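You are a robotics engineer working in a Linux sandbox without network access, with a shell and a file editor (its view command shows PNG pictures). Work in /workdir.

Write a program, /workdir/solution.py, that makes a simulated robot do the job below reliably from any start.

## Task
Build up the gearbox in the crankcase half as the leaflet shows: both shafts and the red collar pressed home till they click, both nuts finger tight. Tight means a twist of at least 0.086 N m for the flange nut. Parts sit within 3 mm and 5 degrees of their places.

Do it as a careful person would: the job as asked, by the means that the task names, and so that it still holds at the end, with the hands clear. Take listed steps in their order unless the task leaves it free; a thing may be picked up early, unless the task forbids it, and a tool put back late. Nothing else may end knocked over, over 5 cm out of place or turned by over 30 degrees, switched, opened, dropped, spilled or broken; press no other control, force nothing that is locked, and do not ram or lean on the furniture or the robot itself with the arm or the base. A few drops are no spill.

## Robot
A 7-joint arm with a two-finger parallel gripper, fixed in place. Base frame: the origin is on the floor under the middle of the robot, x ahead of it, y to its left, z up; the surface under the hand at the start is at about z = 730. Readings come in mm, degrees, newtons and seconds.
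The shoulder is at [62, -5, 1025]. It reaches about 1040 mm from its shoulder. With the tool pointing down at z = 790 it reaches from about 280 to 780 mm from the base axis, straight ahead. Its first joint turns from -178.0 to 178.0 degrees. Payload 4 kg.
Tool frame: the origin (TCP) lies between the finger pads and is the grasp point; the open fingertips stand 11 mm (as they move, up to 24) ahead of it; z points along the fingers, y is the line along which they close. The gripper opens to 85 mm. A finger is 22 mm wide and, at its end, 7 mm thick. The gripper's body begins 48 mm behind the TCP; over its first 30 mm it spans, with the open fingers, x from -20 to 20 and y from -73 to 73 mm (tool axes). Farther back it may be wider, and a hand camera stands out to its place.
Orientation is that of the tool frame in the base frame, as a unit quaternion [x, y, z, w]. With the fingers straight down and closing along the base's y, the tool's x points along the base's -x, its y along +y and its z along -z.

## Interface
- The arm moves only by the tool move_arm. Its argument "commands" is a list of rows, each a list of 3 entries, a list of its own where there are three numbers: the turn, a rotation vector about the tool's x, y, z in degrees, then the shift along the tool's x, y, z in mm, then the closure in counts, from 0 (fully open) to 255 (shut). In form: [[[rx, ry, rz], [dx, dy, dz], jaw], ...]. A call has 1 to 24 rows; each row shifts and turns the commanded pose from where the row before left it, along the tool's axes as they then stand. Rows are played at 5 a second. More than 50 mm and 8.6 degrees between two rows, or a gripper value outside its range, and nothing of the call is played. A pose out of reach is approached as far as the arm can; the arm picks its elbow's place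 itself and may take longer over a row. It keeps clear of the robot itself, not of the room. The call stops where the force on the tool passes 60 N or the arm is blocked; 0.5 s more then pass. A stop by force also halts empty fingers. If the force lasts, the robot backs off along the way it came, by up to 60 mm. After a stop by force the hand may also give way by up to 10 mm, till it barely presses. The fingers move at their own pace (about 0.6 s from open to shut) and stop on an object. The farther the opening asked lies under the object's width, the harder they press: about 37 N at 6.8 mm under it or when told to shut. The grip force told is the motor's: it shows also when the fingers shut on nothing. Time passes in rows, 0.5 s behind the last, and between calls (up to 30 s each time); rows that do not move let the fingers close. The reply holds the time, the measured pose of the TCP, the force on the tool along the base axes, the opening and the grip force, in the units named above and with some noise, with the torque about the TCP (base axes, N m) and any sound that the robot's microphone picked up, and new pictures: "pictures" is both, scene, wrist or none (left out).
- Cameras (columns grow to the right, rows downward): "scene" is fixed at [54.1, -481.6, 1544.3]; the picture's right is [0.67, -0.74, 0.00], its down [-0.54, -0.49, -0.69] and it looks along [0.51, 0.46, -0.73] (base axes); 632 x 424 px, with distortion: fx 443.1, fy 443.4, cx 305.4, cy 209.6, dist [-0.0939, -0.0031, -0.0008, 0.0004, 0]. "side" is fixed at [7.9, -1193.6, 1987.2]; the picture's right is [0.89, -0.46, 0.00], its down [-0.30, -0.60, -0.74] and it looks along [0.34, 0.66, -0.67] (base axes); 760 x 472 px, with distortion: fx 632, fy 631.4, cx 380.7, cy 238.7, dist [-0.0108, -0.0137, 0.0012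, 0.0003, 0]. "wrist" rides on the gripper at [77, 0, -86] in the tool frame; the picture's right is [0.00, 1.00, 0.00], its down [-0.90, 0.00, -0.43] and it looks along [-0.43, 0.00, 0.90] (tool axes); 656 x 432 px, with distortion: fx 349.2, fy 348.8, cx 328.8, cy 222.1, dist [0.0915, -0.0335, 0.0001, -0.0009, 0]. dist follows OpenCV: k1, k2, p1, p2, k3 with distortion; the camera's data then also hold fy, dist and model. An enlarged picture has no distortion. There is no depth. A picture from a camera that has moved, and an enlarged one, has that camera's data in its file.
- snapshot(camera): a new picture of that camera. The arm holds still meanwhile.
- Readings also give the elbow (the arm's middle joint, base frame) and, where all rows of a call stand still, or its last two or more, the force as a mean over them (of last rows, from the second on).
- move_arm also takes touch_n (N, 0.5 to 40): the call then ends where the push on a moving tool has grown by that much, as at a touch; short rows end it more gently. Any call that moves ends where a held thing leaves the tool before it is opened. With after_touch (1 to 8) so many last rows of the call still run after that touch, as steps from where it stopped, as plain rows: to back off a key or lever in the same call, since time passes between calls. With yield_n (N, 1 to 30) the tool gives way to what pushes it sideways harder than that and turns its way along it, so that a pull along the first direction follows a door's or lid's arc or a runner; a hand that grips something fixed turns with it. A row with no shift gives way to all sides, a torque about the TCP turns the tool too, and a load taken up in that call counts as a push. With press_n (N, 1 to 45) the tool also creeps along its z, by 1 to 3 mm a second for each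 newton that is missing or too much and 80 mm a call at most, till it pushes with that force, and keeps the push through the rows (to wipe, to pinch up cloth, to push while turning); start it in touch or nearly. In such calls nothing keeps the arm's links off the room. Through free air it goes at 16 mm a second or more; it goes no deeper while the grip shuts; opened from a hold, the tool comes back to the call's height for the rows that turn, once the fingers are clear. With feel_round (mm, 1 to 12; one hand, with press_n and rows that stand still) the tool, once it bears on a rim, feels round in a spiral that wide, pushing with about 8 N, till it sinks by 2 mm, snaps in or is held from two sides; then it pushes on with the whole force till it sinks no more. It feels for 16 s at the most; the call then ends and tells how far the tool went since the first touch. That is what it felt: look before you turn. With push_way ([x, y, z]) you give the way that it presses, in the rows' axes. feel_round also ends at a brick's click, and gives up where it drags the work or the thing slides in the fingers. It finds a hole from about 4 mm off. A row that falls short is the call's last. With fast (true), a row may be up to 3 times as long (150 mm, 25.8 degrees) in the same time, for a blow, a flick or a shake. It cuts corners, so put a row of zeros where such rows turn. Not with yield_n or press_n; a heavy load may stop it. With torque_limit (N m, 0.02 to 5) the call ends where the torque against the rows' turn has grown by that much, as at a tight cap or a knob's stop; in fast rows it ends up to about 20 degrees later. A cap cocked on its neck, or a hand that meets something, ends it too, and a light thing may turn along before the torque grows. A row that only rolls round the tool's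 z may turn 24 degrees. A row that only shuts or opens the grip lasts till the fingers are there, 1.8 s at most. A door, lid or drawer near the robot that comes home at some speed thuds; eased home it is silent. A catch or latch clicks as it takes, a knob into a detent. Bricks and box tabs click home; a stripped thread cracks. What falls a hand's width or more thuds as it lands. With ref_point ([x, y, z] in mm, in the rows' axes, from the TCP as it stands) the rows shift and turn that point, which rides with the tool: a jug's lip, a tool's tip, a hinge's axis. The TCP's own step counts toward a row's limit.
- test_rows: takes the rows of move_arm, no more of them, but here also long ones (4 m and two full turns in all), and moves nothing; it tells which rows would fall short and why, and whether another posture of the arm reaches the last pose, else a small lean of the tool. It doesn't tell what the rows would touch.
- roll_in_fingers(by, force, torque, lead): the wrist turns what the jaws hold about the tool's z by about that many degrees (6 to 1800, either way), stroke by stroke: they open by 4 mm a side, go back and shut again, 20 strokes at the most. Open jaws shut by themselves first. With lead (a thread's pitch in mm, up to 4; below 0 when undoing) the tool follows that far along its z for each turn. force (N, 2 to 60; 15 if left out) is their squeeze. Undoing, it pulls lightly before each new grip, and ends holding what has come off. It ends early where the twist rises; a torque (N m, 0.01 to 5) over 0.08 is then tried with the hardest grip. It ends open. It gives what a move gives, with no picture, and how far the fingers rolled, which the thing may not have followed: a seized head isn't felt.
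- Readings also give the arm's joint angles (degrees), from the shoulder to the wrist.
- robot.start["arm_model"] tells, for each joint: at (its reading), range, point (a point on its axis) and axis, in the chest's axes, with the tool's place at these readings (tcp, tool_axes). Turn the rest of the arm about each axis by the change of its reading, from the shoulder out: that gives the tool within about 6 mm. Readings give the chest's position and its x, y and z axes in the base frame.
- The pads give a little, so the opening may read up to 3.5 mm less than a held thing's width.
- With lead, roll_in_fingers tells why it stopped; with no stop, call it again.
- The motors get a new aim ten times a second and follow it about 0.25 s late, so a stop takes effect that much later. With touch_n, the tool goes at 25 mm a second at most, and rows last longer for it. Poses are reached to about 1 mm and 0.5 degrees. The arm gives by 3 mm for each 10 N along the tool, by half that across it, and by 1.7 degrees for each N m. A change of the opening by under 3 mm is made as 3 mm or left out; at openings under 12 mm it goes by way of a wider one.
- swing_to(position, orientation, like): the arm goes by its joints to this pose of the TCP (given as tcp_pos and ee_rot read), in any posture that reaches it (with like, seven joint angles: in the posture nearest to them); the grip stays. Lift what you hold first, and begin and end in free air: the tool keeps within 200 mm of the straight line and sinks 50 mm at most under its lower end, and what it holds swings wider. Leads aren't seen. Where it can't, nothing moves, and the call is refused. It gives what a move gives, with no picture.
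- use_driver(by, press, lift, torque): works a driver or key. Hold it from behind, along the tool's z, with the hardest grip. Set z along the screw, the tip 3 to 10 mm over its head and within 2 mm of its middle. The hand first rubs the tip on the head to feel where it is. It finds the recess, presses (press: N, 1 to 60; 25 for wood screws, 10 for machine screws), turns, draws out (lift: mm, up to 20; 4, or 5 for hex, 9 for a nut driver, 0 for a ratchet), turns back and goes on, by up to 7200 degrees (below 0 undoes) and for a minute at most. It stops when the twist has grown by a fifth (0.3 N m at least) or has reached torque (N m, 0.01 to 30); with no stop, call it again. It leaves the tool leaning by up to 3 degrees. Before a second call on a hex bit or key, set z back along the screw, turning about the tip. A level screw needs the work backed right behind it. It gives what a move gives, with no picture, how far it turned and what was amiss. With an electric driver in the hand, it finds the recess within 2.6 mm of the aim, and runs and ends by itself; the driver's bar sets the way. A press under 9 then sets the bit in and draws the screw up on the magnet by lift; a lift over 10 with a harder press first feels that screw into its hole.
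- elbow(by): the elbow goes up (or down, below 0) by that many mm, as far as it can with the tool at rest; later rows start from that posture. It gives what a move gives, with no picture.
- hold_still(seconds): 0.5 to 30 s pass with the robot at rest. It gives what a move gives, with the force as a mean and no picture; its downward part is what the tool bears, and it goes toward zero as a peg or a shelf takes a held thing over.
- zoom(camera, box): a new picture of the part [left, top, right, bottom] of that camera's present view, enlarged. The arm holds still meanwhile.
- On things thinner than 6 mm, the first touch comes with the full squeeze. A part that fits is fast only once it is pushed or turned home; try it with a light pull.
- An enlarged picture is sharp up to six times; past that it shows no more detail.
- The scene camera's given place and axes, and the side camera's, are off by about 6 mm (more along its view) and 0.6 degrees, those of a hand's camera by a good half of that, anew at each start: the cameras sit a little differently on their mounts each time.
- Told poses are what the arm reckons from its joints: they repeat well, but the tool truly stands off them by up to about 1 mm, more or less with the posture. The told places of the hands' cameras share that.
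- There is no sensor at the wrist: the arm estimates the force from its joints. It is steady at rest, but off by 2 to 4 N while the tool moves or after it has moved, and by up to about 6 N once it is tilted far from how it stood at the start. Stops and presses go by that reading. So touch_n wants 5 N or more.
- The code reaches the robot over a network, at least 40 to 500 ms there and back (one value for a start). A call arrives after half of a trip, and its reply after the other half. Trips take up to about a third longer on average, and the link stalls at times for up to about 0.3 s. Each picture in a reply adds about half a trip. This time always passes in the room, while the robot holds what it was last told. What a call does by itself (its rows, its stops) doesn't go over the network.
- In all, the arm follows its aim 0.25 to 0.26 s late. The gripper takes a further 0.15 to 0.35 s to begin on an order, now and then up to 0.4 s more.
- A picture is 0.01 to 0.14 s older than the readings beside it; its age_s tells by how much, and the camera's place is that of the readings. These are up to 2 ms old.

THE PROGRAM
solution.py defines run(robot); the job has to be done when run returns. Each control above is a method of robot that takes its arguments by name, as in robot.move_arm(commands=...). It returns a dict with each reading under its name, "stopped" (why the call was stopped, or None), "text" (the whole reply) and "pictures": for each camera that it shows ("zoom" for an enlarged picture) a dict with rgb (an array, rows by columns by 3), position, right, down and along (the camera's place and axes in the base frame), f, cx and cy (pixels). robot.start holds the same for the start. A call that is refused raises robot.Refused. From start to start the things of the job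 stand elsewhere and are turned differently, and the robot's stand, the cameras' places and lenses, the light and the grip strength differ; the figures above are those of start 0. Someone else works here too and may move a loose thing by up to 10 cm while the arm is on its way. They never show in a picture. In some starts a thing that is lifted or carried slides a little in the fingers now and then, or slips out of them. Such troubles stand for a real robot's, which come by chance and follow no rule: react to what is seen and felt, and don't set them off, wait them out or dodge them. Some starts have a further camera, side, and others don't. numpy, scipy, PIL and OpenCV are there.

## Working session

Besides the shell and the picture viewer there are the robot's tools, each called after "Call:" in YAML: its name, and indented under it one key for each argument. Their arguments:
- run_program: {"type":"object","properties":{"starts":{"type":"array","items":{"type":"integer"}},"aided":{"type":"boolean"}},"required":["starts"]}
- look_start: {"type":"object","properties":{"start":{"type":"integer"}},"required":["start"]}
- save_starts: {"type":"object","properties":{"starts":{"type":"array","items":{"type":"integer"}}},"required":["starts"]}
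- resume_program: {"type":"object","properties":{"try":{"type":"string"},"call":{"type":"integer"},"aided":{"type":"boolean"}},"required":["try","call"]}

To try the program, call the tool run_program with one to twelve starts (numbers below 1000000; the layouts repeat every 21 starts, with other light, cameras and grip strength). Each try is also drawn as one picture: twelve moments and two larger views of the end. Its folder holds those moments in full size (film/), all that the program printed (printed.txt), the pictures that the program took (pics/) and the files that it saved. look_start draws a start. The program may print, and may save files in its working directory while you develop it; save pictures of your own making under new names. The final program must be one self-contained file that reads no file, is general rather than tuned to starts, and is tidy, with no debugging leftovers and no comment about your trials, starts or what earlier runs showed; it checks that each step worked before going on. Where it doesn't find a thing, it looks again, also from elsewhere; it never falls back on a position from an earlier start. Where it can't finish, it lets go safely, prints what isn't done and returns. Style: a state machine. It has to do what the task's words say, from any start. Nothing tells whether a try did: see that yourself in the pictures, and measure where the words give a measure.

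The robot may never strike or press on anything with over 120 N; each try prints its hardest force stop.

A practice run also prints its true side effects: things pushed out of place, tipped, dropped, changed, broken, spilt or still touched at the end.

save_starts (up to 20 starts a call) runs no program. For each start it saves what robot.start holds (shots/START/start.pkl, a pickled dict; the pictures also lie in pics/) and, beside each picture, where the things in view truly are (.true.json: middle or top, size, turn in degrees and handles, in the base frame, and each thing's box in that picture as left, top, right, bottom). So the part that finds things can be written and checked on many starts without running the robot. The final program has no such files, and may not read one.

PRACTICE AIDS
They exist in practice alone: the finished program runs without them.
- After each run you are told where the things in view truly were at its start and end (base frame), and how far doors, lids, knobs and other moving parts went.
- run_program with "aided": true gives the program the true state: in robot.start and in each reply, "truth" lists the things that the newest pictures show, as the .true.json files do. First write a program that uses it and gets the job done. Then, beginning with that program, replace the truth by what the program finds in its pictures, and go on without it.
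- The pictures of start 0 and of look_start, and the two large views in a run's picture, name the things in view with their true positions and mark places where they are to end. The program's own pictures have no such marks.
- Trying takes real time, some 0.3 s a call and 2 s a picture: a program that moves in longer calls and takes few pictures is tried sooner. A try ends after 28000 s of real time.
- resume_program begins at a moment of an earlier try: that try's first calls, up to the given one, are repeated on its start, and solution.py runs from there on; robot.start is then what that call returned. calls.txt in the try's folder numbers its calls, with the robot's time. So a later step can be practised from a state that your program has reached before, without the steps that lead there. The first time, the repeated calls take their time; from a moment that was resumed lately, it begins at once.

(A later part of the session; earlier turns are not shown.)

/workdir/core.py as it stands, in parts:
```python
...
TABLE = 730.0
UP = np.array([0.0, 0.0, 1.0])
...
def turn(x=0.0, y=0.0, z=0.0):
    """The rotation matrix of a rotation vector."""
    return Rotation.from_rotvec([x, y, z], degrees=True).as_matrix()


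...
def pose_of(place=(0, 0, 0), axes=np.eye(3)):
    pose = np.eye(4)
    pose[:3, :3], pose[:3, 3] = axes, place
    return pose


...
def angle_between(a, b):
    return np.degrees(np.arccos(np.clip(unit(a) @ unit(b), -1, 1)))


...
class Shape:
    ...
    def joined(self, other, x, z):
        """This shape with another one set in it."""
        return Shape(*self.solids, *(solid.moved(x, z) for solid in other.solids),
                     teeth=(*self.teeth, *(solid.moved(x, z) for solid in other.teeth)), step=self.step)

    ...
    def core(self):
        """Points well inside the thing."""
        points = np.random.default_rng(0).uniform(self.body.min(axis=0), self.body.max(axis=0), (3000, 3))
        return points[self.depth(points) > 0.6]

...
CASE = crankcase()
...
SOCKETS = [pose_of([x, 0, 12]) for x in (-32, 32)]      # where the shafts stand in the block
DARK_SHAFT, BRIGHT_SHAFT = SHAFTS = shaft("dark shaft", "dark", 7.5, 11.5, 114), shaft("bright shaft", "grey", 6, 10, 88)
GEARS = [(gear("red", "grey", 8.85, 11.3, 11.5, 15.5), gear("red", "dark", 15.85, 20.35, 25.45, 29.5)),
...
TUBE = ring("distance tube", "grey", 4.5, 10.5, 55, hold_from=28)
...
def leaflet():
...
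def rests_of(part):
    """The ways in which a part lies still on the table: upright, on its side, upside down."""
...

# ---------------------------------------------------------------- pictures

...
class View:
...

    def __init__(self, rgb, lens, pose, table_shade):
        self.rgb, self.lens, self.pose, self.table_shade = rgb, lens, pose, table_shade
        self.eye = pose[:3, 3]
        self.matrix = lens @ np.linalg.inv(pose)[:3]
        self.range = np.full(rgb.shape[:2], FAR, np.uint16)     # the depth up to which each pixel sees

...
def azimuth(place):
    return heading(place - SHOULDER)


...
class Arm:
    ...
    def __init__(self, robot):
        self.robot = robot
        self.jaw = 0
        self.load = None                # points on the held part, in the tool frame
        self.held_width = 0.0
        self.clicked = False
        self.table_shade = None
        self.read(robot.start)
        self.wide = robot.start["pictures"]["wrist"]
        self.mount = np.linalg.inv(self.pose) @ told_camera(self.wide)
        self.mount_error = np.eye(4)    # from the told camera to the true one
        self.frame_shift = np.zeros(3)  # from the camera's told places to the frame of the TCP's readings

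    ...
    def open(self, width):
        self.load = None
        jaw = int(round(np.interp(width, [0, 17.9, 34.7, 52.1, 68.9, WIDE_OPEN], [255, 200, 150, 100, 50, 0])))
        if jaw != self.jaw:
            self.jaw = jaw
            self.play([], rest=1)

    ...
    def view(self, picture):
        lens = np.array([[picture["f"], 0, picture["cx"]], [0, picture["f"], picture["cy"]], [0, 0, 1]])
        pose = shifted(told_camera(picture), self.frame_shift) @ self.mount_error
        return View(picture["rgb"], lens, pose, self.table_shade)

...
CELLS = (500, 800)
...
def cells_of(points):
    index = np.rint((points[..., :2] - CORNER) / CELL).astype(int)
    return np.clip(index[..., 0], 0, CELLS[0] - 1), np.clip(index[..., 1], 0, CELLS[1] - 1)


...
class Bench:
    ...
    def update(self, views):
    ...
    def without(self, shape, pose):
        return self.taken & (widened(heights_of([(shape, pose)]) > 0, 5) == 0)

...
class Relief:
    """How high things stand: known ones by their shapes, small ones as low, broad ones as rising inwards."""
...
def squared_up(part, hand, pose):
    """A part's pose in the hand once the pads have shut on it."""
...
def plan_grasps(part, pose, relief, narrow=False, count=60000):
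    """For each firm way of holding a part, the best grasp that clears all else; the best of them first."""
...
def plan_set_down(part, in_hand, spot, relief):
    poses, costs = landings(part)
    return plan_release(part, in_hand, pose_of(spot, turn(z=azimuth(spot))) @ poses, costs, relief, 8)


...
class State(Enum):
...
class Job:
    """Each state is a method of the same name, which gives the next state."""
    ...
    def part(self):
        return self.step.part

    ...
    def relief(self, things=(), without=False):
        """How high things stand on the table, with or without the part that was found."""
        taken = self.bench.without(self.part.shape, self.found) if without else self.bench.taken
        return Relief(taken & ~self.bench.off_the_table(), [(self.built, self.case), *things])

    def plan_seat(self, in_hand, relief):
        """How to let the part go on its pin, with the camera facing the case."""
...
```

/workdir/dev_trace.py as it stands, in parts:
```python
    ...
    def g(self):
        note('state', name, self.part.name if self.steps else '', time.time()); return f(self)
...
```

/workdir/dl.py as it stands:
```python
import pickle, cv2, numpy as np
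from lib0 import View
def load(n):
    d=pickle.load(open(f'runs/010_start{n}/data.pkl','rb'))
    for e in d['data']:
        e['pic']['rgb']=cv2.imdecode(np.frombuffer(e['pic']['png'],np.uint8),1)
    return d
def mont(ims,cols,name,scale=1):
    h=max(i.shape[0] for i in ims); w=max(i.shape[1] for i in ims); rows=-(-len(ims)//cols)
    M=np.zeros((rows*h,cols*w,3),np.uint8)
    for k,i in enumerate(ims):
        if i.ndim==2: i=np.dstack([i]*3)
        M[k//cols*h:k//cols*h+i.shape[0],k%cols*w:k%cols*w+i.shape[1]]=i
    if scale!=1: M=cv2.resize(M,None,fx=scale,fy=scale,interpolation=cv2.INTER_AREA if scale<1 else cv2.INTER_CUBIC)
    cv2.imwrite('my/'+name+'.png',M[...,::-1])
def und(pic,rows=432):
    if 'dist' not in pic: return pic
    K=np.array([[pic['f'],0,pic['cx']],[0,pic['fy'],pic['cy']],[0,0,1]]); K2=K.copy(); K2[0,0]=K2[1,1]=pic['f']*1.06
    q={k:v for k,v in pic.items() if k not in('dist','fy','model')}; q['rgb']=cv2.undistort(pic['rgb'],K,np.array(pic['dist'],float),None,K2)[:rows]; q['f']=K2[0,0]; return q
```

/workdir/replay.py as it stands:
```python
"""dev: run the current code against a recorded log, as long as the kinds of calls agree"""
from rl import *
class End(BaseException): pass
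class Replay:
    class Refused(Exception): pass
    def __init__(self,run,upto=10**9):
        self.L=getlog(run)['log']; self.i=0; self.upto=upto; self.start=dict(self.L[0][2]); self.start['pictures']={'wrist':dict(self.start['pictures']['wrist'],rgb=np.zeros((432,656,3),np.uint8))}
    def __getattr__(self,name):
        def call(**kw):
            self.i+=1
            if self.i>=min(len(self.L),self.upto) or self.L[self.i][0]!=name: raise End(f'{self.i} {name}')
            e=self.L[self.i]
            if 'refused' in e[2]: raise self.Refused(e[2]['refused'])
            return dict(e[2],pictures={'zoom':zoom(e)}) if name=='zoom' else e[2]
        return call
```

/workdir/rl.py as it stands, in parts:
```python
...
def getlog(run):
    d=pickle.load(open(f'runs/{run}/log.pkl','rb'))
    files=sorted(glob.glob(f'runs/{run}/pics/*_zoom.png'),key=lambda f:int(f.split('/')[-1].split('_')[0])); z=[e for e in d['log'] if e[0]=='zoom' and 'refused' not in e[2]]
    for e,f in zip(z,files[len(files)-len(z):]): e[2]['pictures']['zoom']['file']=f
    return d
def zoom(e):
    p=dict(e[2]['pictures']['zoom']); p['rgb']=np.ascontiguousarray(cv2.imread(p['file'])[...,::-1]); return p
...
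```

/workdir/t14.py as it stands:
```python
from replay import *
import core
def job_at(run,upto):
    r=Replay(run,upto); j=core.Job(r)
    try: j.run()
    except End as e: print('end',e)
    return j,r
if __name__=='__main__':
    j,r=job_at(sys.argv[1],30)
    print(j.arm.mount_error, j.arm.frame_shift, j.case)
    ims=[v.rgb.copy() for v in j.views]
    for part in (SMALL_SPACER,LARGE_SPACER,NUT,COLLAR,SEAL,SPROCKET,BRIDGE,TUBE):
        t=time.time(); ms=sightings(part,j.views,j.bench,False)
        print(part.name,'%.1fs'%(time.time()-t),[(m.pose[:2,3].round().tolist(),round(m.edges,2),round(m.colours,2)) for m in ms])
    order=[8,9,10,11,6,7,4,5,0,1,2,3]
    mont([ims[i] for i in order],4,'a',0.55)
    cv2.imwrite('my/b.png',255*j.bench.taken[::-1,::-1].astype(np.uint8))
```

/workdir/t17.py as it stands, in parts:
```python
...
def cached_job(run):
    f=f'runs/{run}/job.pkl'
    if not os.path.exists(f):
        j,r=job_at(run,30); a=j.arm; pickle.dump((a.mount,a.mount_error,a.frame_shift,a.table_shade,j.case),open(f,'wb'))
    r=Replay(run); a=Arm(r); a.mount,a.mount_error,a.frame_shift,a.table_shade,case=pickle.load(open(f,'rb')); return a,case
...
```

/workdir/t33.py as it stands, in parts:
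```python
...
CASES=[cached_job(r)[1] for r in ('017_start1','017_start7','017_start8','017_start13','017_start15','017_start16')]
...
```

Call:
run_program:
  starts: [16,3,4]

```text
start 16: the program ran to its end; ended at 1732 s after 716 calls; force stops 0; side effects: none; picture: runs/018_start16/film.png
truly, at the start (base frame, mm): crankcase half middle [587.0, -33.0, 787.0], turned -88.0 degrees; red ringed bright gear middle [596.0, -276.0, 736.0], turned -154.0 degrees; red ringed dark gear middle [820.0, 264.0, 736.0], turned 72.0 degrees; yellow ringed bright gear middle [575.0, 304.0, 736.0], turned 93.0 degrees; yellow ringed dark gear middle [713.0, -158.0, 736.0], turned -81.0 degrees; green ringed bright gear middle [804.0, -315.0, 736.0], turned -105.0 degrees; green ringed dark gear middle [451.0, 14.0, 736.0], turned -33.0 degrees; blue ringed bright gear middle [474.0, 231.0, 736.0], turned -47.0 degrees; blue ringed dark gear middle [624.0, -196.0, 736.0], turned 40.0 degrees; small bronze spacer middle [568.0, -195.0, 735.0], turned 39.0 degrees; large bronze spacer middle [796.0, 391.0, 735.0], turned 4.0 degrees; distance tube middle [447.0, 146.0, 757.0], turned 7.0 degrees; distance tube middle [476.0, -185.0, 757.0], turned -12.0 degrees; bearing bridge middle [766.0, -11.0, 735.0], turned -94.0 degrees; black oil seal middle [699.0, -425.0, 734.0], turned -134.0 degrees; front sprocket middle [383.0, -251.0, 735.0], turned 147.0 degrees
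truly, at the end (base frame, mm): crankcase half middle [587.0, -33.0, 787.0], turned -88.0 degrees; red ringed bright gear middle [596.0, -276.0, 736.0], turned -154.0 degrees; red ringed dark gear middle [820.0, 264.0, 736.0], turned 72.0 degrees; yellow ringed bright gear middle [575.0, 304.0, 736.0], turned 93.0 degrees; yellow ringed dark gear middle [713.0, -158.0, 736.0], turned -81.0 degrees; green ringed bright gear middle [804.0, -315.0, 736.0], turned -105.0 degrees; green ringed dark gear middle [451.0, 14.0, 736.0], turned -33.0 degrees; blue ringed bright gear middle [474.0, 231.0, 736.0], turned -46.0 degrees; blue ringed dark gear middle [631.0, -196.0, 736.0], turned 40.0 degrees; small bronze spacer middle [586.0, 135.0, 735.0], turned 69.0 degrees; large bronze spacer middle [492.0, -167.0, 735.0], turned 176.0 degrees; distance tube middle [584.0, 50.0, 793.0], turned 8.0 degrees; distance tube middle [464.0, -99.0, 740.0], turned 118.0 degrees; bearing bridge middle [419.0, 130.0, 735.0], turned -160.0 degrees; black oil seal middle [560.0, 144.0, 734.0], turned -10.0 degrees; front sprocket middle [383.0, -251.0, 735.0], turned 147.0 degrees
The dark shaft slipped from the fingers.
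The bright shaft slipped from the fingers.
The distance tube slipped from the fingers.
The small spacer slipped from the fingers.
The flange nut slipped from the fingers.
The large spacer slipped from the fingers.
The red collar slipped from the fingers.
The flange nut slipped from the fingers.
The oil seal slipped from the fingers.
The bearing bridge slipped from the fingers.

start 3: the program ran to its end; ended at 2535 s after 1289 calls; force stops 0; side effects: none; picture: runs/018_start3/film.png
truly, at the start (base frame, mm): crankcase half middle [619.0, 13.0, 787.0], turned -90.0 degrees; red ringed bright gear middle [458.0, 16.0, 736.0], turned 71.0 degrees; red ringed dark gear middle [597.0, 415.0, 736.0], turned 116.0 degrees; yellow ringed bright gear middle [485.0, 140.0, 736.0], turned -95.0 degrees; yellow ringed dark gear middle [475.0, -91.0, 736.0], turned -59.0 degrees; green ringed bright gear middle [577.0, -251.0, 736.0], turned -158.0 degrees; green ringed dark gear middle [735.0, 68.0, 736.0], turned 25.0 degrees; blue ringed bright gear middle [553.0, 253.0, 736.0], turned 20.0 degrees; blue ringed dark gear middle [653.0, -290.0, 736.0], turned 130.0 degrees; small bronze spacer middle [700.0, -230.0, 735.0], turned 102.0 degrees; large bronze spacer middle [792.0, 289.0, 735.0], turned 176.0 degrees; distance tube middle [783.0, 336.0, 757.0], turned 65.0 degrees; distance tube middle [658.0, -229.0, 757.0], turned 115.0 degrees; bearing bridge middle [773.0, -82.0, 735.0], turned 69.0 degrees; black oil seal middle [505.0, -269.0, 734.0], turned 169.0 degrees; front sprocket middle [823.0, 66.0, 735.0], turned -86.0 degrees
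truly, at the end (base frame, mm): crankcase half middle [619.0, 13.0, 787.0], turned -90.0 degrees; red ringed bright gear middle [458.0, 16.0, 736.0], turned 71.0 degrees; red ringed dark gear middle [597.0, 415.0, 736.0], turned 116.0 degrees; yellow ringed bright gear middle [485.0, 140.0, 736.0], turned -95.0 degrees; yellow ringed dark gear middle [475.0, -91.0, 736.0], turned -59.0 degrees; green ringed bright gear middle [577.0, -251.0, 736.0], turned -158.0 degrees; green ringed dark gear middle [735.0, 68.0, 736.0], turned 25.0 degrees; blue ringed bright gear middle [553.0, 253.0, 736.0], turned 20.0 degrees; blue ringed dark gear middle [653.0, -290.0, 736.0], turned 130.0 degrees; small bronze spacer middle [614.0, -147.0, 735.0], turned 176.0 degrees; large bronze spacer middle [618.0, -170.0, 735.0], turned -123.0 degrees; distance tube middle [770.0, 376.0, 741.0], turned 17.0 degrees; distance tube middle [389.0, 230.0, 740.0], turned 35.0 degrees; bearing bridge middle [412.0, 393.0, 735.0], turned 18.0 degrees; black oil seal middle [530.0, -208.0, 745.0], turned 14.0 degrees; front sprocket middle [823.0, 66.0, 735.0], turned -86.0 degrees
The dark shaft slipped from the fingers.
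The dark shaft slipped from the fingers.
The bright shaft slipped from the fingers.
The distance tube slipped from the fingers.
The small spacer slipped from the fingers.
The flange nut slipped from the fingers.
The large spacer slipped from the fingers.
The red collar slipped from the fingers.
The flange nut slipped from the fingers.
The flange nut slipped from the fingers.
The oil seal slipped from the fingers.
The bearing bridge slipped from the fingers.

start 4: the program ran to its end; ended at 1962 s after 935 calls; force stops 0; side effects: none; picture: runs/018_start4/film.png
truly, at the start (base frame, mm): crankcase half middle [621.0, -15.0, 787.0], turned -89.0 degrees; red ringed bright gear middle [518.0, -21.0, 736.0], turned -8.0 degrees; red ringed dark gear middle [758.0, 345.0, 736.0], turned -123.0 degrees; yellow ringed bright gear middle [619.0, 239.0, 736.0], turned 59.0 degrees; yellow ringed dark gear middle [608.0, -182.0, 736.0], turned -164.0 degrees; green ringed bright gear middle [391.0, -32.0, 736.0], turned -94.0 degrees; green ringed dark gear middle [504.0, 53.0, 736.0], turned 100.0 degrees; blue ringed bright gear middle [486.0, 180.0, 736.0], turned 73.0 degrees; blue ringed dark gear middle [701.0, -277.0, 736.0], turned 75.0 degrees; small bronze spacer middle [457.0, -213.0, 735.0], turned -153.0 degrees; large bronze spacer middle [809.0, 274.0, 735.0], turned 89.0 degrees; distance tube middle [822.0, 140.0, 757.0], turned -54.0 degrees; distance tube middle [759.0, -303.0, 757.0], turned -58.0 degrees; bearing bridge middle [746.0, 13.0, 735.0], turned -83.0 degrees; black oil seal middle [539.0, -373.0, 734.0], turned -108.0 degrees; front sprocket middle [732.0, -197.0, 735.0], turned -40.0 degrees
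truly, at the end (base frame, mm): 
The dark shaft slipped from the fingers.
The bright shaft slipped from the fingers.
The distance tube slipped from the fingers.
The small spacer slipped from the fingers.
The flange nut slipped from the fingers.
The large spacer slipped from the fingers.
The red collar slipped from the fingers.
The flange nut slipped from the fingers.
The flange nut slipped from the fingers.
The oil seal slipped from the fingers.
The bearing bridge slipped from the fingers.
The bearing bridge slipped from the fingers.
```

```bash
cd /workdir; for s in 16 3 4; do echo == $s; python3 sm.py 018_start$s -a | sed -E 's/([A-Z]{3})[A-Z_]*@/\1@/g' | cut -c1-520; done
```

```text
== 16
dark shaft t0: STA@0 MODE table SUR@1 FIN@19 CAL@19
dark shaft t48: FIN@29 PIC@32 CAR@37 DROP dark shaft CHE@42 level=None level=None FIN@50 PIC@53 CAR@59 SET@59 FIN@64 PIC@69 CAR@75 SET@75 FIN@80 PIC@85 CAR@91 SET@91 FIN@96 PIC@101 CAR@107 SET@107 FIN@112 PIC@117 CAR@124 SET@124 FIN@129 PIC@134 CAR@140 SET@140 FIN@145 GAVE_UP
bright shaft t392: FIN@145 PIC@150 CAR@155 DROP bright shaft CHE@160 level=None level=None FIN@168 SUR@184 FIN@202 CHE@202 level=None level=None FIN@208 PIC@211 CAR@219 SET@219 FIN@224 SUR@242 FIN@267 FIN@267 PIC@271 CAR@277 SET@277 FIN@282 PIC@287 CAR@293 SET@293 FIN@298 SUR@316 FIN@334 FIN@334 GAVE_UP
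distance tube t796: FIN@334 PIC@337 CAR@342 DROP distance tube <thud> CHE@347 level=None level=None FIN@355 PIC@358 RAK@358 FIN@365 PIC@370 CAR@375 THR@379 CHE@388 level=-0.5 NEX@393
small spacer t935: FIN@393 PIC@396 FIN@402 PIC@407 CAR@413 DROP small spacer <thud> CHE@418 level=None level=None FIN@426 PIC@429 CAR@434 THR@438 READY 0.01 SET@438
flange nut t1058: FIN@443 PIC@448 CAR@453 DROP flange nut CHE@458 level=None level=None FIN@466 PIC@469 CAR@474 THR@478 READY 0.03 SET@478
large spacer t1149: FIN@482 PIC@487 CAR@492 DROP large spacer CHE@498 level=None level=None FIN@506 PIC@509 CAR@514 THR@518 READY 0.28 SET@518
red collar t1246: FIN@522 PIC@527 CAR@534 DROP red collar CHE@539 level=None level=None FIN@547 PIC@550 CAR@555 THR@559 READY 1.63 SET@559
flange nut t1343: FIN@563 PIC@568 CAR@573 DROP flange nut CHE@579 level=None level=None FIN@587 PIC@590 CAR@597 SET@597 FIN@603 PIC@608 CAR@615 SET@615 FIN@620 PIC@625 CAR@630 THR@634 READY 0.06 SET@634
oil seal t1553: FIN@638 PIC@643 CAR@648 DROP oil seal CHE@653 level=None level=None FIN@661 PIC@664 CAR@669 THR@673 READY 0.20 SET@673
bearing bridge t1636: FIN@677 PIC@682 CAR@687 DROP bearing bridge <thud> CHE@691 level=None level=None FIN@698 PIC@701 CAR@706 THR@710 READY 3.79 SET@710
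 t1727: FIN@714

== 3
dark shaft t0: STA@0 MODE table SUR@1 FIN@19 CAL@19
dark shaft t42: FIN@29 PIC@32 CAR@37 DROP dark shaft CHE@42 level=None level=None FIN@50 PIC@53 CAR@59 SET@59 [60 stopped in row 6: the held thing] CHE@60 level=None level=None FIN@68 PIC@71 CAR@78 CAR@82 SET@84 FIN@88 PIC@93 CAR@98 CAR@102 SET@104 FIN@108 PIC@113 CAR@118 THR@122 CHE@130 level=2.0 PRE@135 <snap> CHE@144 level=1.25 NEX@150
bright shaft t326: FIN@150 PIC@153 CAR@158 DROP bright shaft CHE@163 level=None level=None FIN@171 PIC@174 CAR@180 SET@180 FIN@185 PIC@190 CAR@195 THR@200 CHE@209 level=1.5 PRE@215 <snap> CHE@225 level=1.25 NEX@231
distance tube t503: FIN@231 PIC@234 CAR@240 DROP distance tube CHE@245 level=None level=None FIN@253 PIC@256 RAK@256 FIN@263 PIC@268 CAR@278 SET@278 FIN@284 PIC@289 RAK@289 DRA@289 SUR@289 FIN@307 FIN@307 PIC@310 RAK@310 DRA@310 SUR@310 FIN@334 FIN@334 PIC@337 RAK@337 DRA@337 SUR@337 FIN@355 FIN@355 PIC@358 RAK@358 DRA@358 SUR@358 FIN@382 FIN@382 GAVE_UP
small spacer t782: FIN@382 PIC@385 CAR@391 DROP small spacer <thud> CHE@396 level=None level=None FIN@404 PIC@407 CAR@413 THR@417 READY 0.09 SET@417
flange nut t869: FIN@421 PIC@426 CAR@431 DROP flange nut CHE@436 level=None level=None FIN@444 PIC@447 CAR@453 THR@457 READY 0.17 SET@457
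large spacer t956: FIN@461 PIC@466 FIN@471 PIC@476 CAR@481 DROP large spacer CHE@486 level=None level=None FIN@494 PIC@497 CAR@503 THR@507 READY 0.06 SET@507
red collar t1073: FIN@511 PIC@516 CAR@522 DROP red collar CHE@527 level=None level=None FIN@535 PIC@538 CAR@544 THR@548 READY 1.82 SET@548 UNB@551 CAR@554 THR@557 READY 10.72 SET@557 UNB@560 CAR@563 THR@566 READY 20.55 SET@566
flange nut t1203: FIN@574 PIC@579 CAR@585 [586 stopped in row 7: the held thing] CHE@586 level=None level=None FIN@594 PIC@597 CAR@602 THR@606 READY 6.94 SET@606 UNB@609 CAR@611 THR@614 READY 6.94 SET@614 UNB@617 CAR@619 CAR@622 SET@624 FIN@628 PIC@633 CAR@638 THR@642 READY 0.17 SET@642 <thud> [644 stopped in row 3: the held thing] CHE@644 level=None level=None FIN@652 PIC@655 CAR@660 THR@664 READY 1.82 SET@664
oil seal t1423: FIN@668 PIC@673 CAR@679 DROP oil seal <thud> CHE@684 level=None level=None FIN@692 SUR@708 FIN@726 CHE@726 level=None level=None FIN@732 RUM@744 SUR@807 FIN@832 CHE@832 level=None level=None FIN@838 RUM@851 SUR@915 FIN@933 CHE@933 level=None level=None FIN@939 RUM@951 SUR@1014 FIN@1039 CHE@1039 level=None level=None FIN@1045 RUM@1057 SUR@1120 FIN@1138 CHE@1138 level=None level=None FIN@1144 RUM@1156 SUR@1219 FIN@1244 CHE@1244 level=None level=None FIN@1250 GAVE_UP
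bearing bridge t2444: FIN@1250 PIC@1253 CAR@1258 DROP bearing bridge CHE@1262 level=None level=None FIN@1269 PIC@1272 CAR@1279 THR@1283 READY 0.39 SET@1283
 t2528: FIN@1287

== 4
dark shaft t0: STA@0 MODE table SUR@1 FIN@19 CAL@19
dark shaft t40: FIN@29 PIC@32 CAR@37 DROP dark shaft <thud> CHE@42 level=None level=None FIN@50 PIC@53 CAR@60 SET@60 FIN@66 PIC@71 CAR@78 SET@78 FIN@83 PIC@88 CAR@94 SET@94 FIN@99 PIC@104 FIN@110 PIC@115 CAR@122 SET@122 FIN@127 PIC@132 CAR@138 SET@138 FIN@143 GAVE_UP
bright shaft t340: FIN@143 PIC@148 CAR@153 DROP bright shaft CHE@158 level=None level=None FIN@166 PIC@169 CAR@174 THR@178 CHE@182 level=2.5 PRE@187 <snap> CHE@192 level=1.25 NEX@198
distance tube t444: FIN@198 PIC@201 CAR@206 DROP distance tube <thud> CHE@211 level=None level=None FIN@219 PIC@222 RAK@222 DRA@222 SUR@222 FIN@240 FIN@240 PIC@243 RAK@243 DRA@243 SUR@243 FIN@267 FIN@267 PIC@270 RAK@270 DRA@270 FIN@281 PIC@285 RAK@285 DRA@285 FIN@296 PIC@300 RAK@300 DRA@300 SUR@300 FIN@318 FIN@318 PIC@321 RAK@321 DRA@321 SUR@321 FIN@345 FIN@345 GAVE_UP
small spacer t713: FIN@345 PIC@348 CAR@353 DROP small spacer <thud> CHE@358 level=None level=None FIN@366 PIC@369 CAR@374 THR@378 READY 0.01 SET@378
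flange nut t791: FIN@382 PIC@387 CAR@392 DROP flange nut CHE@397 level=None level=None FIN@405 PIC@408 CAR@413 THR@417 READY 6.96 SET@417
large spacer t881: FIN@421 PIC@426 CAR@432 DROP large spacer <thud> CHE@437 level=None level=None FIN@445 PIC@448 CAR@455 SET@455 FIN@460 PIC@465 CAR@472 THR@476 READY 0.09 SET@476
red collar t1024: FIN@480 PIC@485 CAR@490 DROP red collar CHE@495 level=None level=None FIN@503 PIC@506 CAR@511 THR@515 READY 1.67 SET@515
flange nut t1110: FIN@519 PIC@524 CAR@530 <thud> [531 stopped in row 8: the held thing] CHE@531 level=None level=None FIN@538 PIC@541 CAR@546 [547 stopped in row 7: the held thing] CHE@547 level=None level=None FIN@555 PIC@558 CAR@563 THR@567 READY 0.16 SET@567
oil seal t1227: FIN@571 PIC@576 CAR@581 DROP oil seal <thud> CHE@586 level=None level=None FIN@594 PIC@597 CAR@602 THR@606 READY 0.02 SET@606
bearing bridge t1299: FIN@610 PIC@615 CAR@621 [623 stopped in row 8: the held thing] CHE@623 level=None level=None FIN@630 PIC@633 CAR@638 THR@642 READY 0.35 SET@642 [643 stopped in row 3: the held thing] CHE@643 level=None level=None FIN@650 SUR@666 FIN@684 CHE@684 level=None level=None FIN@690 RUM@702 PIC@716 RAK@716 DRA@716 FIN@728 PIC@732 FIN@738 RUM@754 SUR@817 FIN@841 FIN@841 RUM@853 SUR@916 FIN@934 FIN@934 GAVE_UP
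 t1958: FIN@934
```

```bash
cd /workdir && cat > t38.py <<'E'
"""dev: lying long parts"""
from t33 import *
none=np.zeros(CELLS,bool); case=CASES[5]; R=Relief(none,[(CASE,case)])
class J(Job):
    def __init__(s,i): s.steps=leaflet()[i:]; s.case=case; s.arm=cached_job('017_start16')[0]
for i in (0,1,10):
    j=J(i); part=j.part
    for place in ([450,250,TABLE],[700,300,TABLE],[800,-250,TABLE]):
        line=''
        for a in range(0,360,45):
            rest=rests_of(part)[1]; pose=pose_of(place,turn(z=azimuth(np.array(place))+a))@rest
            G=plan_grasps(part,pose,R); H=[squared_up(part,g.hand,g.pose) for g in G]
            seat=[round(angle_between(h[:3,2],-UP)) for h in H if j.plan_seat(h,R)]
            down=[r.cost for h in H if (r:=plan_set_down(part,h,np.array([450,-250,TABLE]),R))]
            line+=f'{a}:{len(G)}/{min([round(angle_between(h[:3,2],-UP)) for h in H],default=0)}/{seat[:1]}/{min(down,default=-1):.0f} '
        print(part.name[:6],place[:2],line)
E
python3 t38.py; python3 sm.py 018_start16 50 66 -v | cut -c1-170
```

```text
dark s [450, 250] 0:21/72/[]/29 45:54/60/[60]/27 90:87/40/[47]/27 135:49/47/[47]/27 180:25/85/[]/27 225:49/47/[47]/27 270:72/56/[56]/27 315:54/60/[60]/27 
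dark s [700, 300] 0:8/113/[]/31 45:37/99/[]/27 90:56/82/[]/27 135:69/40/[56]/27 180:21/78/[]/27 225:62/47/[56]/27 270:56/82/[]/27 315:37/99/[]/27 
dark s [800, -250] 0:4/128/[]/35 45:18/128/[]/28 90:10/82/[]/28 135:53/34/[47]/28 180:16/71/[]/28 225:53/34/[47]/28 270:10/82/[]/28 315:18/128/[]/28 
bright [450, 250] 0:18/61/[61]/29 45:47/61/[61]/27 90:66/57/[61]/27 135:39/61/[61]/27 180:16/93/[]/27 225:39/61/[61]/27 270:66/57/[61]/27 315:47/61/[61]/27 
bright [700, 300] 0:12/107/[]/30 45:34/93/[]/27 90:45/79/[]/27 135:46/57/[57]/27 180:13/79/[]/27 225:46/57/[57]/27 270:45/79/[]/27 315:34/93/[]/27 
bright [800, -250] 0:7/121/[]/33 45:14/125/[]/27 90:2/93/[]/27 135:32/57/[57]/27 180:13/72/[]/27 225:32/57/[57]/27 270:2/93/[]/27 315:14/125/[]/27 
distan [450, 250] 0:31/58/[58]/27 45:42/45/[45]/0 90:53/45/[45]/0 135:42/45/[45]/5 180:26/45/[58]/5 225:42/45/[45]/5 270:55/45/[45]/0 315:42/45/[45]/0 
distan [700, 300] 0:21/69/[]/27 45:59/32/[45]/0 90:40/62/[62]/0 135:59/32/[54]/0 180:24/69/[]/27 225:59/32/[54]/0 270:40/62/[62]/0 315:59/32/[45]/0 
distan [800, -250] 0:12/62/[62]/0 45:43/32/[38]/0 90:14/76/[]/27 135:53/32/[45]/0 180:20/69/[]/29 225:53/32/[45]/0 270:14/76/[]/27 315:43/32/[38]/0 
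50 zoom [187, 34, 481, 230]
 level=None
dark shaft t90: FIND@50
51 move 14  t106 [419.7 381.  987. ] F [-0.5  0.   0.3] w85.3   
52 zoom [125, 0, 530, 270]
53 zoom [221, 86, 430, 226]
 (dark shaft 1.24 0.99 1.0 d0.1)
dark shaft t106: PICK@53
54 move 1  t110 [419.9 380.8 987. ] F [-0.4  0.   0.3] w24.7   
55 move 5  t112 [368.5 358.4 898.5] F [-0.8  0.2  0.5] w24.7   
56 move 12 {'touch_n': 9} t117 [368.3 358.3 780.9] F [-0.6  1.   0.8] w24.7   
57 move 9 {'touch_n': 9} t120 [368.6 358.1 755.6] F [0.1 0.4 1.1] w24.7   
58 move 1  t121 [368.6 358.2 755.8] F [-0.2  0.2  2.1] w14.8   
59 move 14 {'touch_n': 20} t125 [369.1 358.4 790.6] F [-0.1  0.4 -1.2] w14.8   
dark shaft t125: CARRY@59
dark shaft t125: SET_DOWN@59
60 move 7  t127 [368.1 357.8 901.5] F [-0.9 -0.4 -1.4] w14.8   
61 move 6  t129 [356.6 373.  900.6] F [ 0.9  0.7 -1.4] w14.8   
62 move 14 {'touch_n': 9} t135 [356.4 373.3 767.1] F [ 0.5 -0.4 -0.8] w14.8   
63 move 10 {'touch_n': 6} t138 [356.8 373.5 755.9] F [ 0.4 -0.7  2. ] w14.8 stopped in row 10: the force on the tool changed by as much as was ask  
64 move 1  t140 [356.7 373.5 755.8] F [ 0.3 -0.6  2.1] w34.1   
dark shaft t140: FIND@64
65 move 1  t152 [356.8 373.5 755.9] F [ 0.3 -0.7  1.9] w85.3   
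66 move 8  t155 [356.9 373.9 886.4] F [-0.2 -0.9  0.2] w85.3   
```

```bash
cd /workdir && cat t23.py; ls runs/018_start4 | head -20; python3 - <<'E'
from t17 import *
ims=[]
for run,idx in (('018_start4',(221,222)),('018_start3',(255,256,288,289)),('018_start16',(357,358)),('018_start3',(694,)),('018_start4',(652,715,731))):
    L=getlog(run)['log']
    for i in idx:
        while L[i][0]!='zoom': i+=1
        ims.append(zoom(L[i])['rgb'])
mont(ims,4,'a',0.55)
E
```

```text
"""dev: replay a run with its own program; time and memory per state"""
import sys,importlib.util,pickle,numpy as np,resource,time,cProfile,pstats
from replay import Replay,End
run=sys.argv[1]; upto=int(sys.argv[2]) if len(sys.argv)>2 else 10**9
spec=importlib.util.spec_from_file_location('sol',f'runs/{run}/solution.py'); S=importlib.util.module_from_spec(spec); sys.modules['sol']=S; spec.loader.exec_module(S)
r=Replay(run,upto); j=S.Job(r)
print('rss0',resource.getrusage(0).ru_maxrss/1e3)
p=cProfile.Profile(); p.enable()
try: j.run()
except End as e: print('end',e)
p.disable()
print('rss',resource.getrusage(0).ru_maxrss/1e3, 'cpu',time.process_time())
pstats.Stats(p).sort_stats('cumtime').print_stats(42)
calls.txt
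film
film.png
log.pkl
pics
printed.txt
solution.py
```

View /workdir/my/a.png

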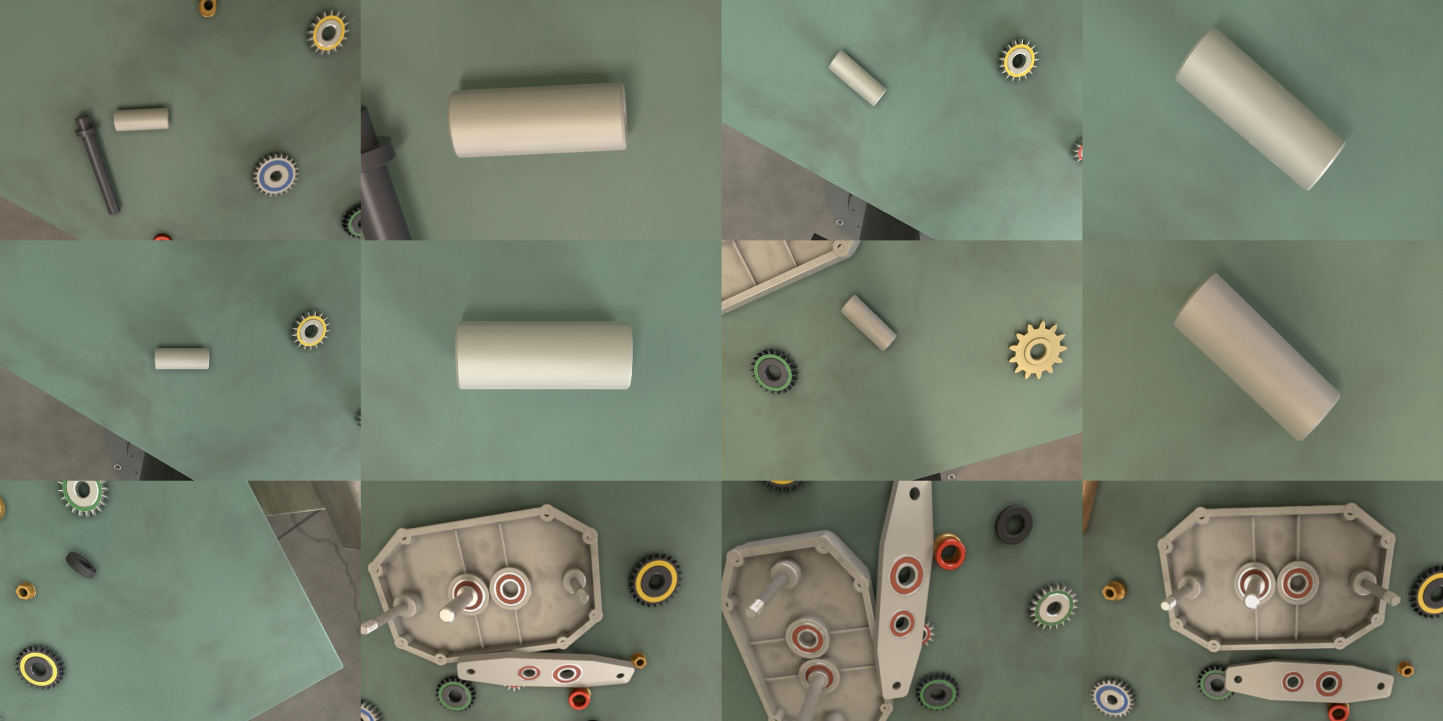

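```bash
cd /workdir && cat > own.py <<'E'
"""dev: replay a run with its own program up to a call, and keep the job's state for the current code"""
import sys,importlib.util,pickle,os,numpy as np
from replay import Replay,End
import core
def own(run,upto,state=None):
    """The job as it was when call upto+1 was about to be made (or on entering a state after call upto)."""
    f=f'runs/{run}/job_{upto}_{state}.pkl'
    if not os.path.exists(f):
        spec=importlib.util.spec_from_file_location('sol',f'runs/{run}/solution.py'); S=importlib.util.module_from_spec(spec); sys.modules['sol']=S; spec.loader.exec_module(S)
        r=Replay(run,upto+1); j=S.Job(r)
        if state:
            g=getattr(S.Job,state)
            def stop(self):
                if r.i>=upto: raise End('state')
                return g(self)
            setattr(S.Job,state,stop)
        try: j.run()
        except End as e: print('end',e)
        names=[s.part.name+str(s.x) for s in S.leaflet()]; a=j.arm
        pickle.dump(dict(steps=[names.index(s.part.name+str(s.x)) for s in j.steps],solids=len(j.built.solids),taken=j.bench.taken,pictures=j.pictures,
            around=[('BLOCK' if s is S.BLOCK else 'TUBE' if s is S.TUBE.shape else 'BRIGHT_SHAFT',p) for s,p in j.around],visits={k.name:v for k,v in j.visits.items()},
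            job={k:getattr(j,k) for k in('case','found','hint','astray','in_hand','misses','let_go','level','driven')},
            arm={k:getattr(a,k) for k in('jaw','load','held_width','table_shade','pose','width','mount','mount_error','frame_shift')}),open(f,'wb'))
    d=pickle.load(open(f,'rb')); r=Replay(run); r.i=upto; j=core.Job(r); L=core.leaflet()
    j.steps=[L[i] for i in d['steps']]; vars(j).update(d['job']); vars(j.arm).update(d['arm']); j.bench.taken=d['taken']; j.pictures=d['pictures']; j.views=[j.arm.view(p) for p in j.pictures]
    j.visits.update({core.State[k]:v for k,v in d['visits'].items()})
    j.around=[(getattr(getattr(core,n),'shape',getattr(core,n)),p) for n,p in d['around']]
    for s in L:
        if len(j.built.solids)<d['solids']: j.built=j.built.joined(s.part.shape,s.x,s.seat)
    return j
E
cat > t39.py <<'E'
from own import *
from rl import *
j=own('018_start4',222,'pick'); print(j.found, j.around)
R=j.relief(j.around,without=True); print(len(plan_grasps(j.part,j.found,R)))
c=cells_of(j.found[:3,3]); ims=[]
for im in (j.bench.taken*200,j.bench.without(j.part.shape,j.found)*200,np.clip((R.levels[2]-TABLE)*4,0,255)):
    ims.append(cv2.cvtColor(cv2.resize(im[c[0]-60:c[0]+60,c[1]-60:c[1]+60].astype(np.uint8),None,fx=3,fy=3,interpolation=0),cv2.COLOR_GRAY2RGB))
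mont(ims,3,'a',1)
E
time python3 t39.py
```

```text
The dark shaft slipped from the fingers.
The bright shaft slipped from the fingers.
The distance tube slipped from the fingers.
end state
[[ -0.    -0.78  -0.62 467.  ]
 [  0.    -0.62   0.78 314.19]
 [ -1.     0.     0.   740.5 ]
 [  0.     0.     0.     1.  ]] [(<core.Shape object at 0x7fe8995aea90>, array([[  1.  ,   0.09,   0.  , 468.29],
       [ -0.09,   1.  ,   0.  , 326.35],
       [  0.  ,   0.  ,   1.  , 730.  ],
       [  0.  ,   0.  ,   0.  ,   1.  ]])), (<core.Shape object at 0x7fe8995aea90>, array([[  1.  ,  -0.02,   0.  , 450.08],
       [  0.02,   1.  ,   0.  , 348.94],
       [  0.  ,   0.  ,   1.  , 730.  ],
       [  0.  ,   0.  ,   0.  ,   1.  ]]))]
0
real	1m57.091s
user	1m50.418s
sys	0m4.890s
```

```bash
cd /workdir && python3 sm.py 018_start4 716 816 -f -a | cut -c1-1500; python3 sm.py 018_start4 716 738 -v | cut -c1-150
```

```text
 (bearing bridge 1.35 0.98 0.3 d1.2) (bearing bridge 1.01 0.53 0.3 d1.7)
bearing bridge t1480: PICK@716 RAKE@716 DRAG@716 FIND@728 (bearing bridge 0.87 0.84 0.6 d0.5) (bearing bridge 0.80 0.56 0.6 d2.4) PICK@732 FIND@738 (bearing bridge 0.59 0.78 0.4 d0.2) (bearing bridge 0.49 0.35 0.4 d1.8) (bearing bridge 0.57 0.73 0.4 d0.2) (bearing bridge 0.47 0.33 0.5 d1.8) (bearing bridge 0.60 0.77 0.4 d0.1) (bearing bridge 0.50 0.35 0.4 d1.7) (bearing bridge 0.60 0.74 0.4 d0.1) (bearing bridge 0.49 0.34 0.4 d3.1) (bearing bridge 0.59 0.74 0.5 d0.3) (bearing bridge 0.47 0.32 0.6 d2.4) (bearing bridge 0.58 0.77 0.4 d0.1) (bearing bridge 0.50 0.37 0.4 d2.2) RUMMAGE@754 (bearing bridge 0.49 0.40 0.6 d1.6) (bearing bridge 0.54 0.67 0.2 d3.4) (bearing bridge 0.48 0.51 0.4 d2.6) (bearing bridge 0.54 0.42 0.5 d1.4) (bearing bridge 0.50 0.48 0.4 d2.6) (bearing bridge 0.47 0.47 0.5 d0.9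) (bearing bridge 0.47 0.46 0.7 d2.2) (bearing bridge 0.46 0.41 0.4 d2.3) (bearing bridge 0.48 0.45 0.7 d2.1) (bearing bridge 0.48 0.47 0.2 d3.4) (bearing bridge 0.50 0.65 0.2 d0.6) (bearing bridge 0.47 0.46 0.1 d1.4) (bearing bridge 0.42 0.44 0.5 d0.2) (bearing bridge 0.41 0.31 0.5 d0.9) (bearing bridge 0.51 0.50 0.2 d2.4) (bearing bridge 0.48 0.42 0.5 d2.4) (bearing bridge 0.54 0.46 0.2 d1.8) (bearing bridge 0.47 0.49 0.1 d1.3) (bearing bridge 0.45 0.51 0.5 d3.0) (bearing bridge 0.54 0.46 0.6 d1.8) (bearing bridge 0.42 0.42 0.5 d1.5) (bearing bridge 0.50 0.41 0.0 d1.1) (bearing bridge 0.43 0.37 0.2 d1.3) (bearing bridge 0.44 0.42 0.6 d1.9) (bearing bridge 0.49 0.52 0.2 d1.8) (bearing

716 zoom [155, 19, 511, 257]
 (bearing bridge 1.35 0.98 0.3 d1.2) (bearing bridge 1.01 0.53 0.3 d1.7)
bearing bridge t1480: PICK@716
bearing bridge t1480: RAKE@716
bearing bridge t1480: DRAG@716
717 move 1  t1506 [525.7 -83.6 985. ] F [ 0.3  3.6 -2.1] w0.0   
718 move 8  t1508 [556.1 -66.1 899.5] F [-0.4  2.7 -0.6] w0.0   
719 move 11 {'touch_n': 9} t1513 [555.6 -65.2 797.3] F [-1.1  3.3 -0.2] w0.0   
720 move 2  t1514 [556.6 -66.4 797.6] F [-0.3  3.3  0.5] w0.0   
721 move 2  t1515 [556.  -66.3 796.3] F [-0.4  4.8 -1.7] w0.0   
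722 move 2  t1516 [556.3 -66.3 797.4] F [-2.1  4.1 -0.4] w0.0   
723 move 2  t1516 [556.5 -66.3 797.5] F [-1.8  4.  -1.1] w0.0   
724 move 8 {'touch_n': 6} t1518 [555.5 -65.2 791.7] F [0.2 3.  0.9] w0.0 stopped in row 7: the force on the tool changed by as much as was aske  
725 move 3 {'press_n': 9} t1520 [555.7 -65.2 791.4] F [-3.3  2.5  9.5] w0.0   
726 move 24 {'press_n': 9} t1525 [516.7 -49.8 773.8] F [ 1.2 -0.3  8.1] w0.0   
727 move 8  t1527 [513.9 -47.7 894.3] F [-0.5  2.1 -0.5] w0.0   
728 move 2  t1528 [516.4 -50.7 899.6] F [-1.2  0.2 -0.9] w0.0   
bearing bridge t1528: FIND@728
729 move 1  t1534 [516.4 -50.5 899.4] F [-1.2  0.1 -1. ] w84.8   
730 move 9  t1536 [591.5  -7.1 987.1] F [-0.2  1.4 -1. ] w84.8   
731 zoom [125, 0, 530, 270]
732 zoom [231, 127, 528, 325]
 (bearing bridge 0.87 0.84 0.6 d0.5) (bearing bridge 0.80 0.56 0.6 d2.4)
bearing bridge t1536: PICK@732
733 move 1  t1539 [591.5  -7.2 987.3] F [-0.3  1.5 -1. ] w54.8   
734 move 13  t1542 [502.9 -56.8 896.1] F [-1.   1.9  0.8] w54.8   
735 move 14 {'touch_n': 9} t1548 [502.2 -56.3 765.5] F [0.2 3.  1.6] w54.8   
736 move 3 {'touch_n': 9} t1549 [504.3 -57.9 758.5] F [-1.5  3.6  4. ] w55.2   
737 move 1  t1551 [502.9 -57.5 756.9] F [-0.3  2.7 -0.1] w10.0   
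738 move 1  t1552 [502.9 -57.5 756.9] F [-0.2  2.8 -0.1] w55.2   
bearing bridge t1552: FIND@738
```

```bash
cd /workdir && python3 t23.py 018_start16 400 2>&1 | grep -v slipped | cut -c1-150 | sed -e 's#/workdir/runs/018_start16/##' | head -52
```

```text
rss0 128.968
end 400 move_arm
rss 333.44 cpu 234.691903142
         12671852 function calls (12669583 primitive calls) in 231.637 seconds

   Ordered by: cumulative time
   List reduced from 661 to 42 due to restriction <42>

   ncalls  tottime  percall  cumtime  percall filename:lineno(function)
        1    0.002    0.002  231.643  231.643 solution.py:1482(run)
       75    0.001    0.000  231.640    3.089 solution.py:2044(g)
       18    0.001    0.000  209.425   11.635 solution.py:1582(find)
       59    0.057    0.001  200.205    3.393 solution.py:1312(sightings)
      145    3.208    0.022  184.144    1.270 solution.py:615(search)
   125308  113.994    0.001  118.648    0.001 solution.py:455(project)
    21540   18.456    0.001   88.198    0.004 solution.py:465(shows)
    14696    1.447    0.000   83.283    0.006 solution.py:535(rough_score)
    27564    9.591    0.000   54.161    0.002 solution.py:517(edge_score)
    48243    0.330    0.000   49.113    0.001 solution.py:527(share)
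       52    0.028    0.001   40.774    0.784 solution.py:1307(blocks_in)
    48295    0.097    0.000   40.502    0.001 solution.py:461(sample)
      703    0.006    0.000   30.343    0.043 solution.py:2035(fit)
      703    0.028    0.000   30.332    0.043 solution.py:586(fit)
    30620    0.351    0.000   28.892    0.001 solution.py:530(colour_score)
       27    0.003    0.000   27.968    1.036 solution.py:1594(inspect)
    75965    0.276    0.000   27.837    0.000 solution.py:442(sample)
    75965   27.245    0.000   27.245    0.000 {remap}
      844    0.632    0.001   24.176    0.029 solution.py:568(maximise)
    12660    0.083    0.000   23.086    0.002 solution.py:595(scores)
    11816    0.052    0.000   22.910    0.002 solution.py:600(<lambda>)
      115    0.008    0.000   19.494    0.170 solution.py:1294(ranked)
   272799   14.104    0.000   14.104    0.000 {method 'reduce' of 'numpy.ufunc' objects}
   102718    0.193    0.000   12.788    0.000 {method 'mean' of 'numpy.ndarray' objects}
      536    0.795    0.001    6.429    0.012 solution.py:503(gradients)
      436    2.855    0.007    5.974    0.014 solution.py:489(match)
       15    0.001    0.000    5.686    0.379 solution.py:1707(pick)
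       40    0.000    0.000    5.556    0.139 solution.py:1349(identified)
       42    0.000    0.000    5.555    0.132 solution.py:1351(closely)
     1220    0.198    0.000    5.455    0.004 solution.py:256(__init__)
     1075    0.011    0.000    5.140    0.005 solution.py:513(aspect)
       52    0.114    0.002    4.944    0.095 solution.py:1139(plan_grasps)
39604/37558    0.021    0.000    4.446    0.000 {built-in method builtins.max}
       15    0.004    0.000    4.237    0.282 solution.py:1690(choose_grasp)
        5    0.000    0.000    3.851    0.770 solution.py:1870(check)
       47    0.308    0.007    3.775    0.080 solution.py:980(update)
       10    0.000    0.000    3.713    0.371 solution.py:1573(sight_case)
       29    0.000    0.000    3.463    0.119 solution.py:1576(<genexpr>)
     2551    0.073    0.000    3.298    0.001 solution.py:257(visible)
        4    0.001    0.000    3.278    0.819 solution.py:1533(find_case)
   379976    3.056    0.000    3.056    0.000 {method 'astype' of 'numpy.ndarray' objects}
```

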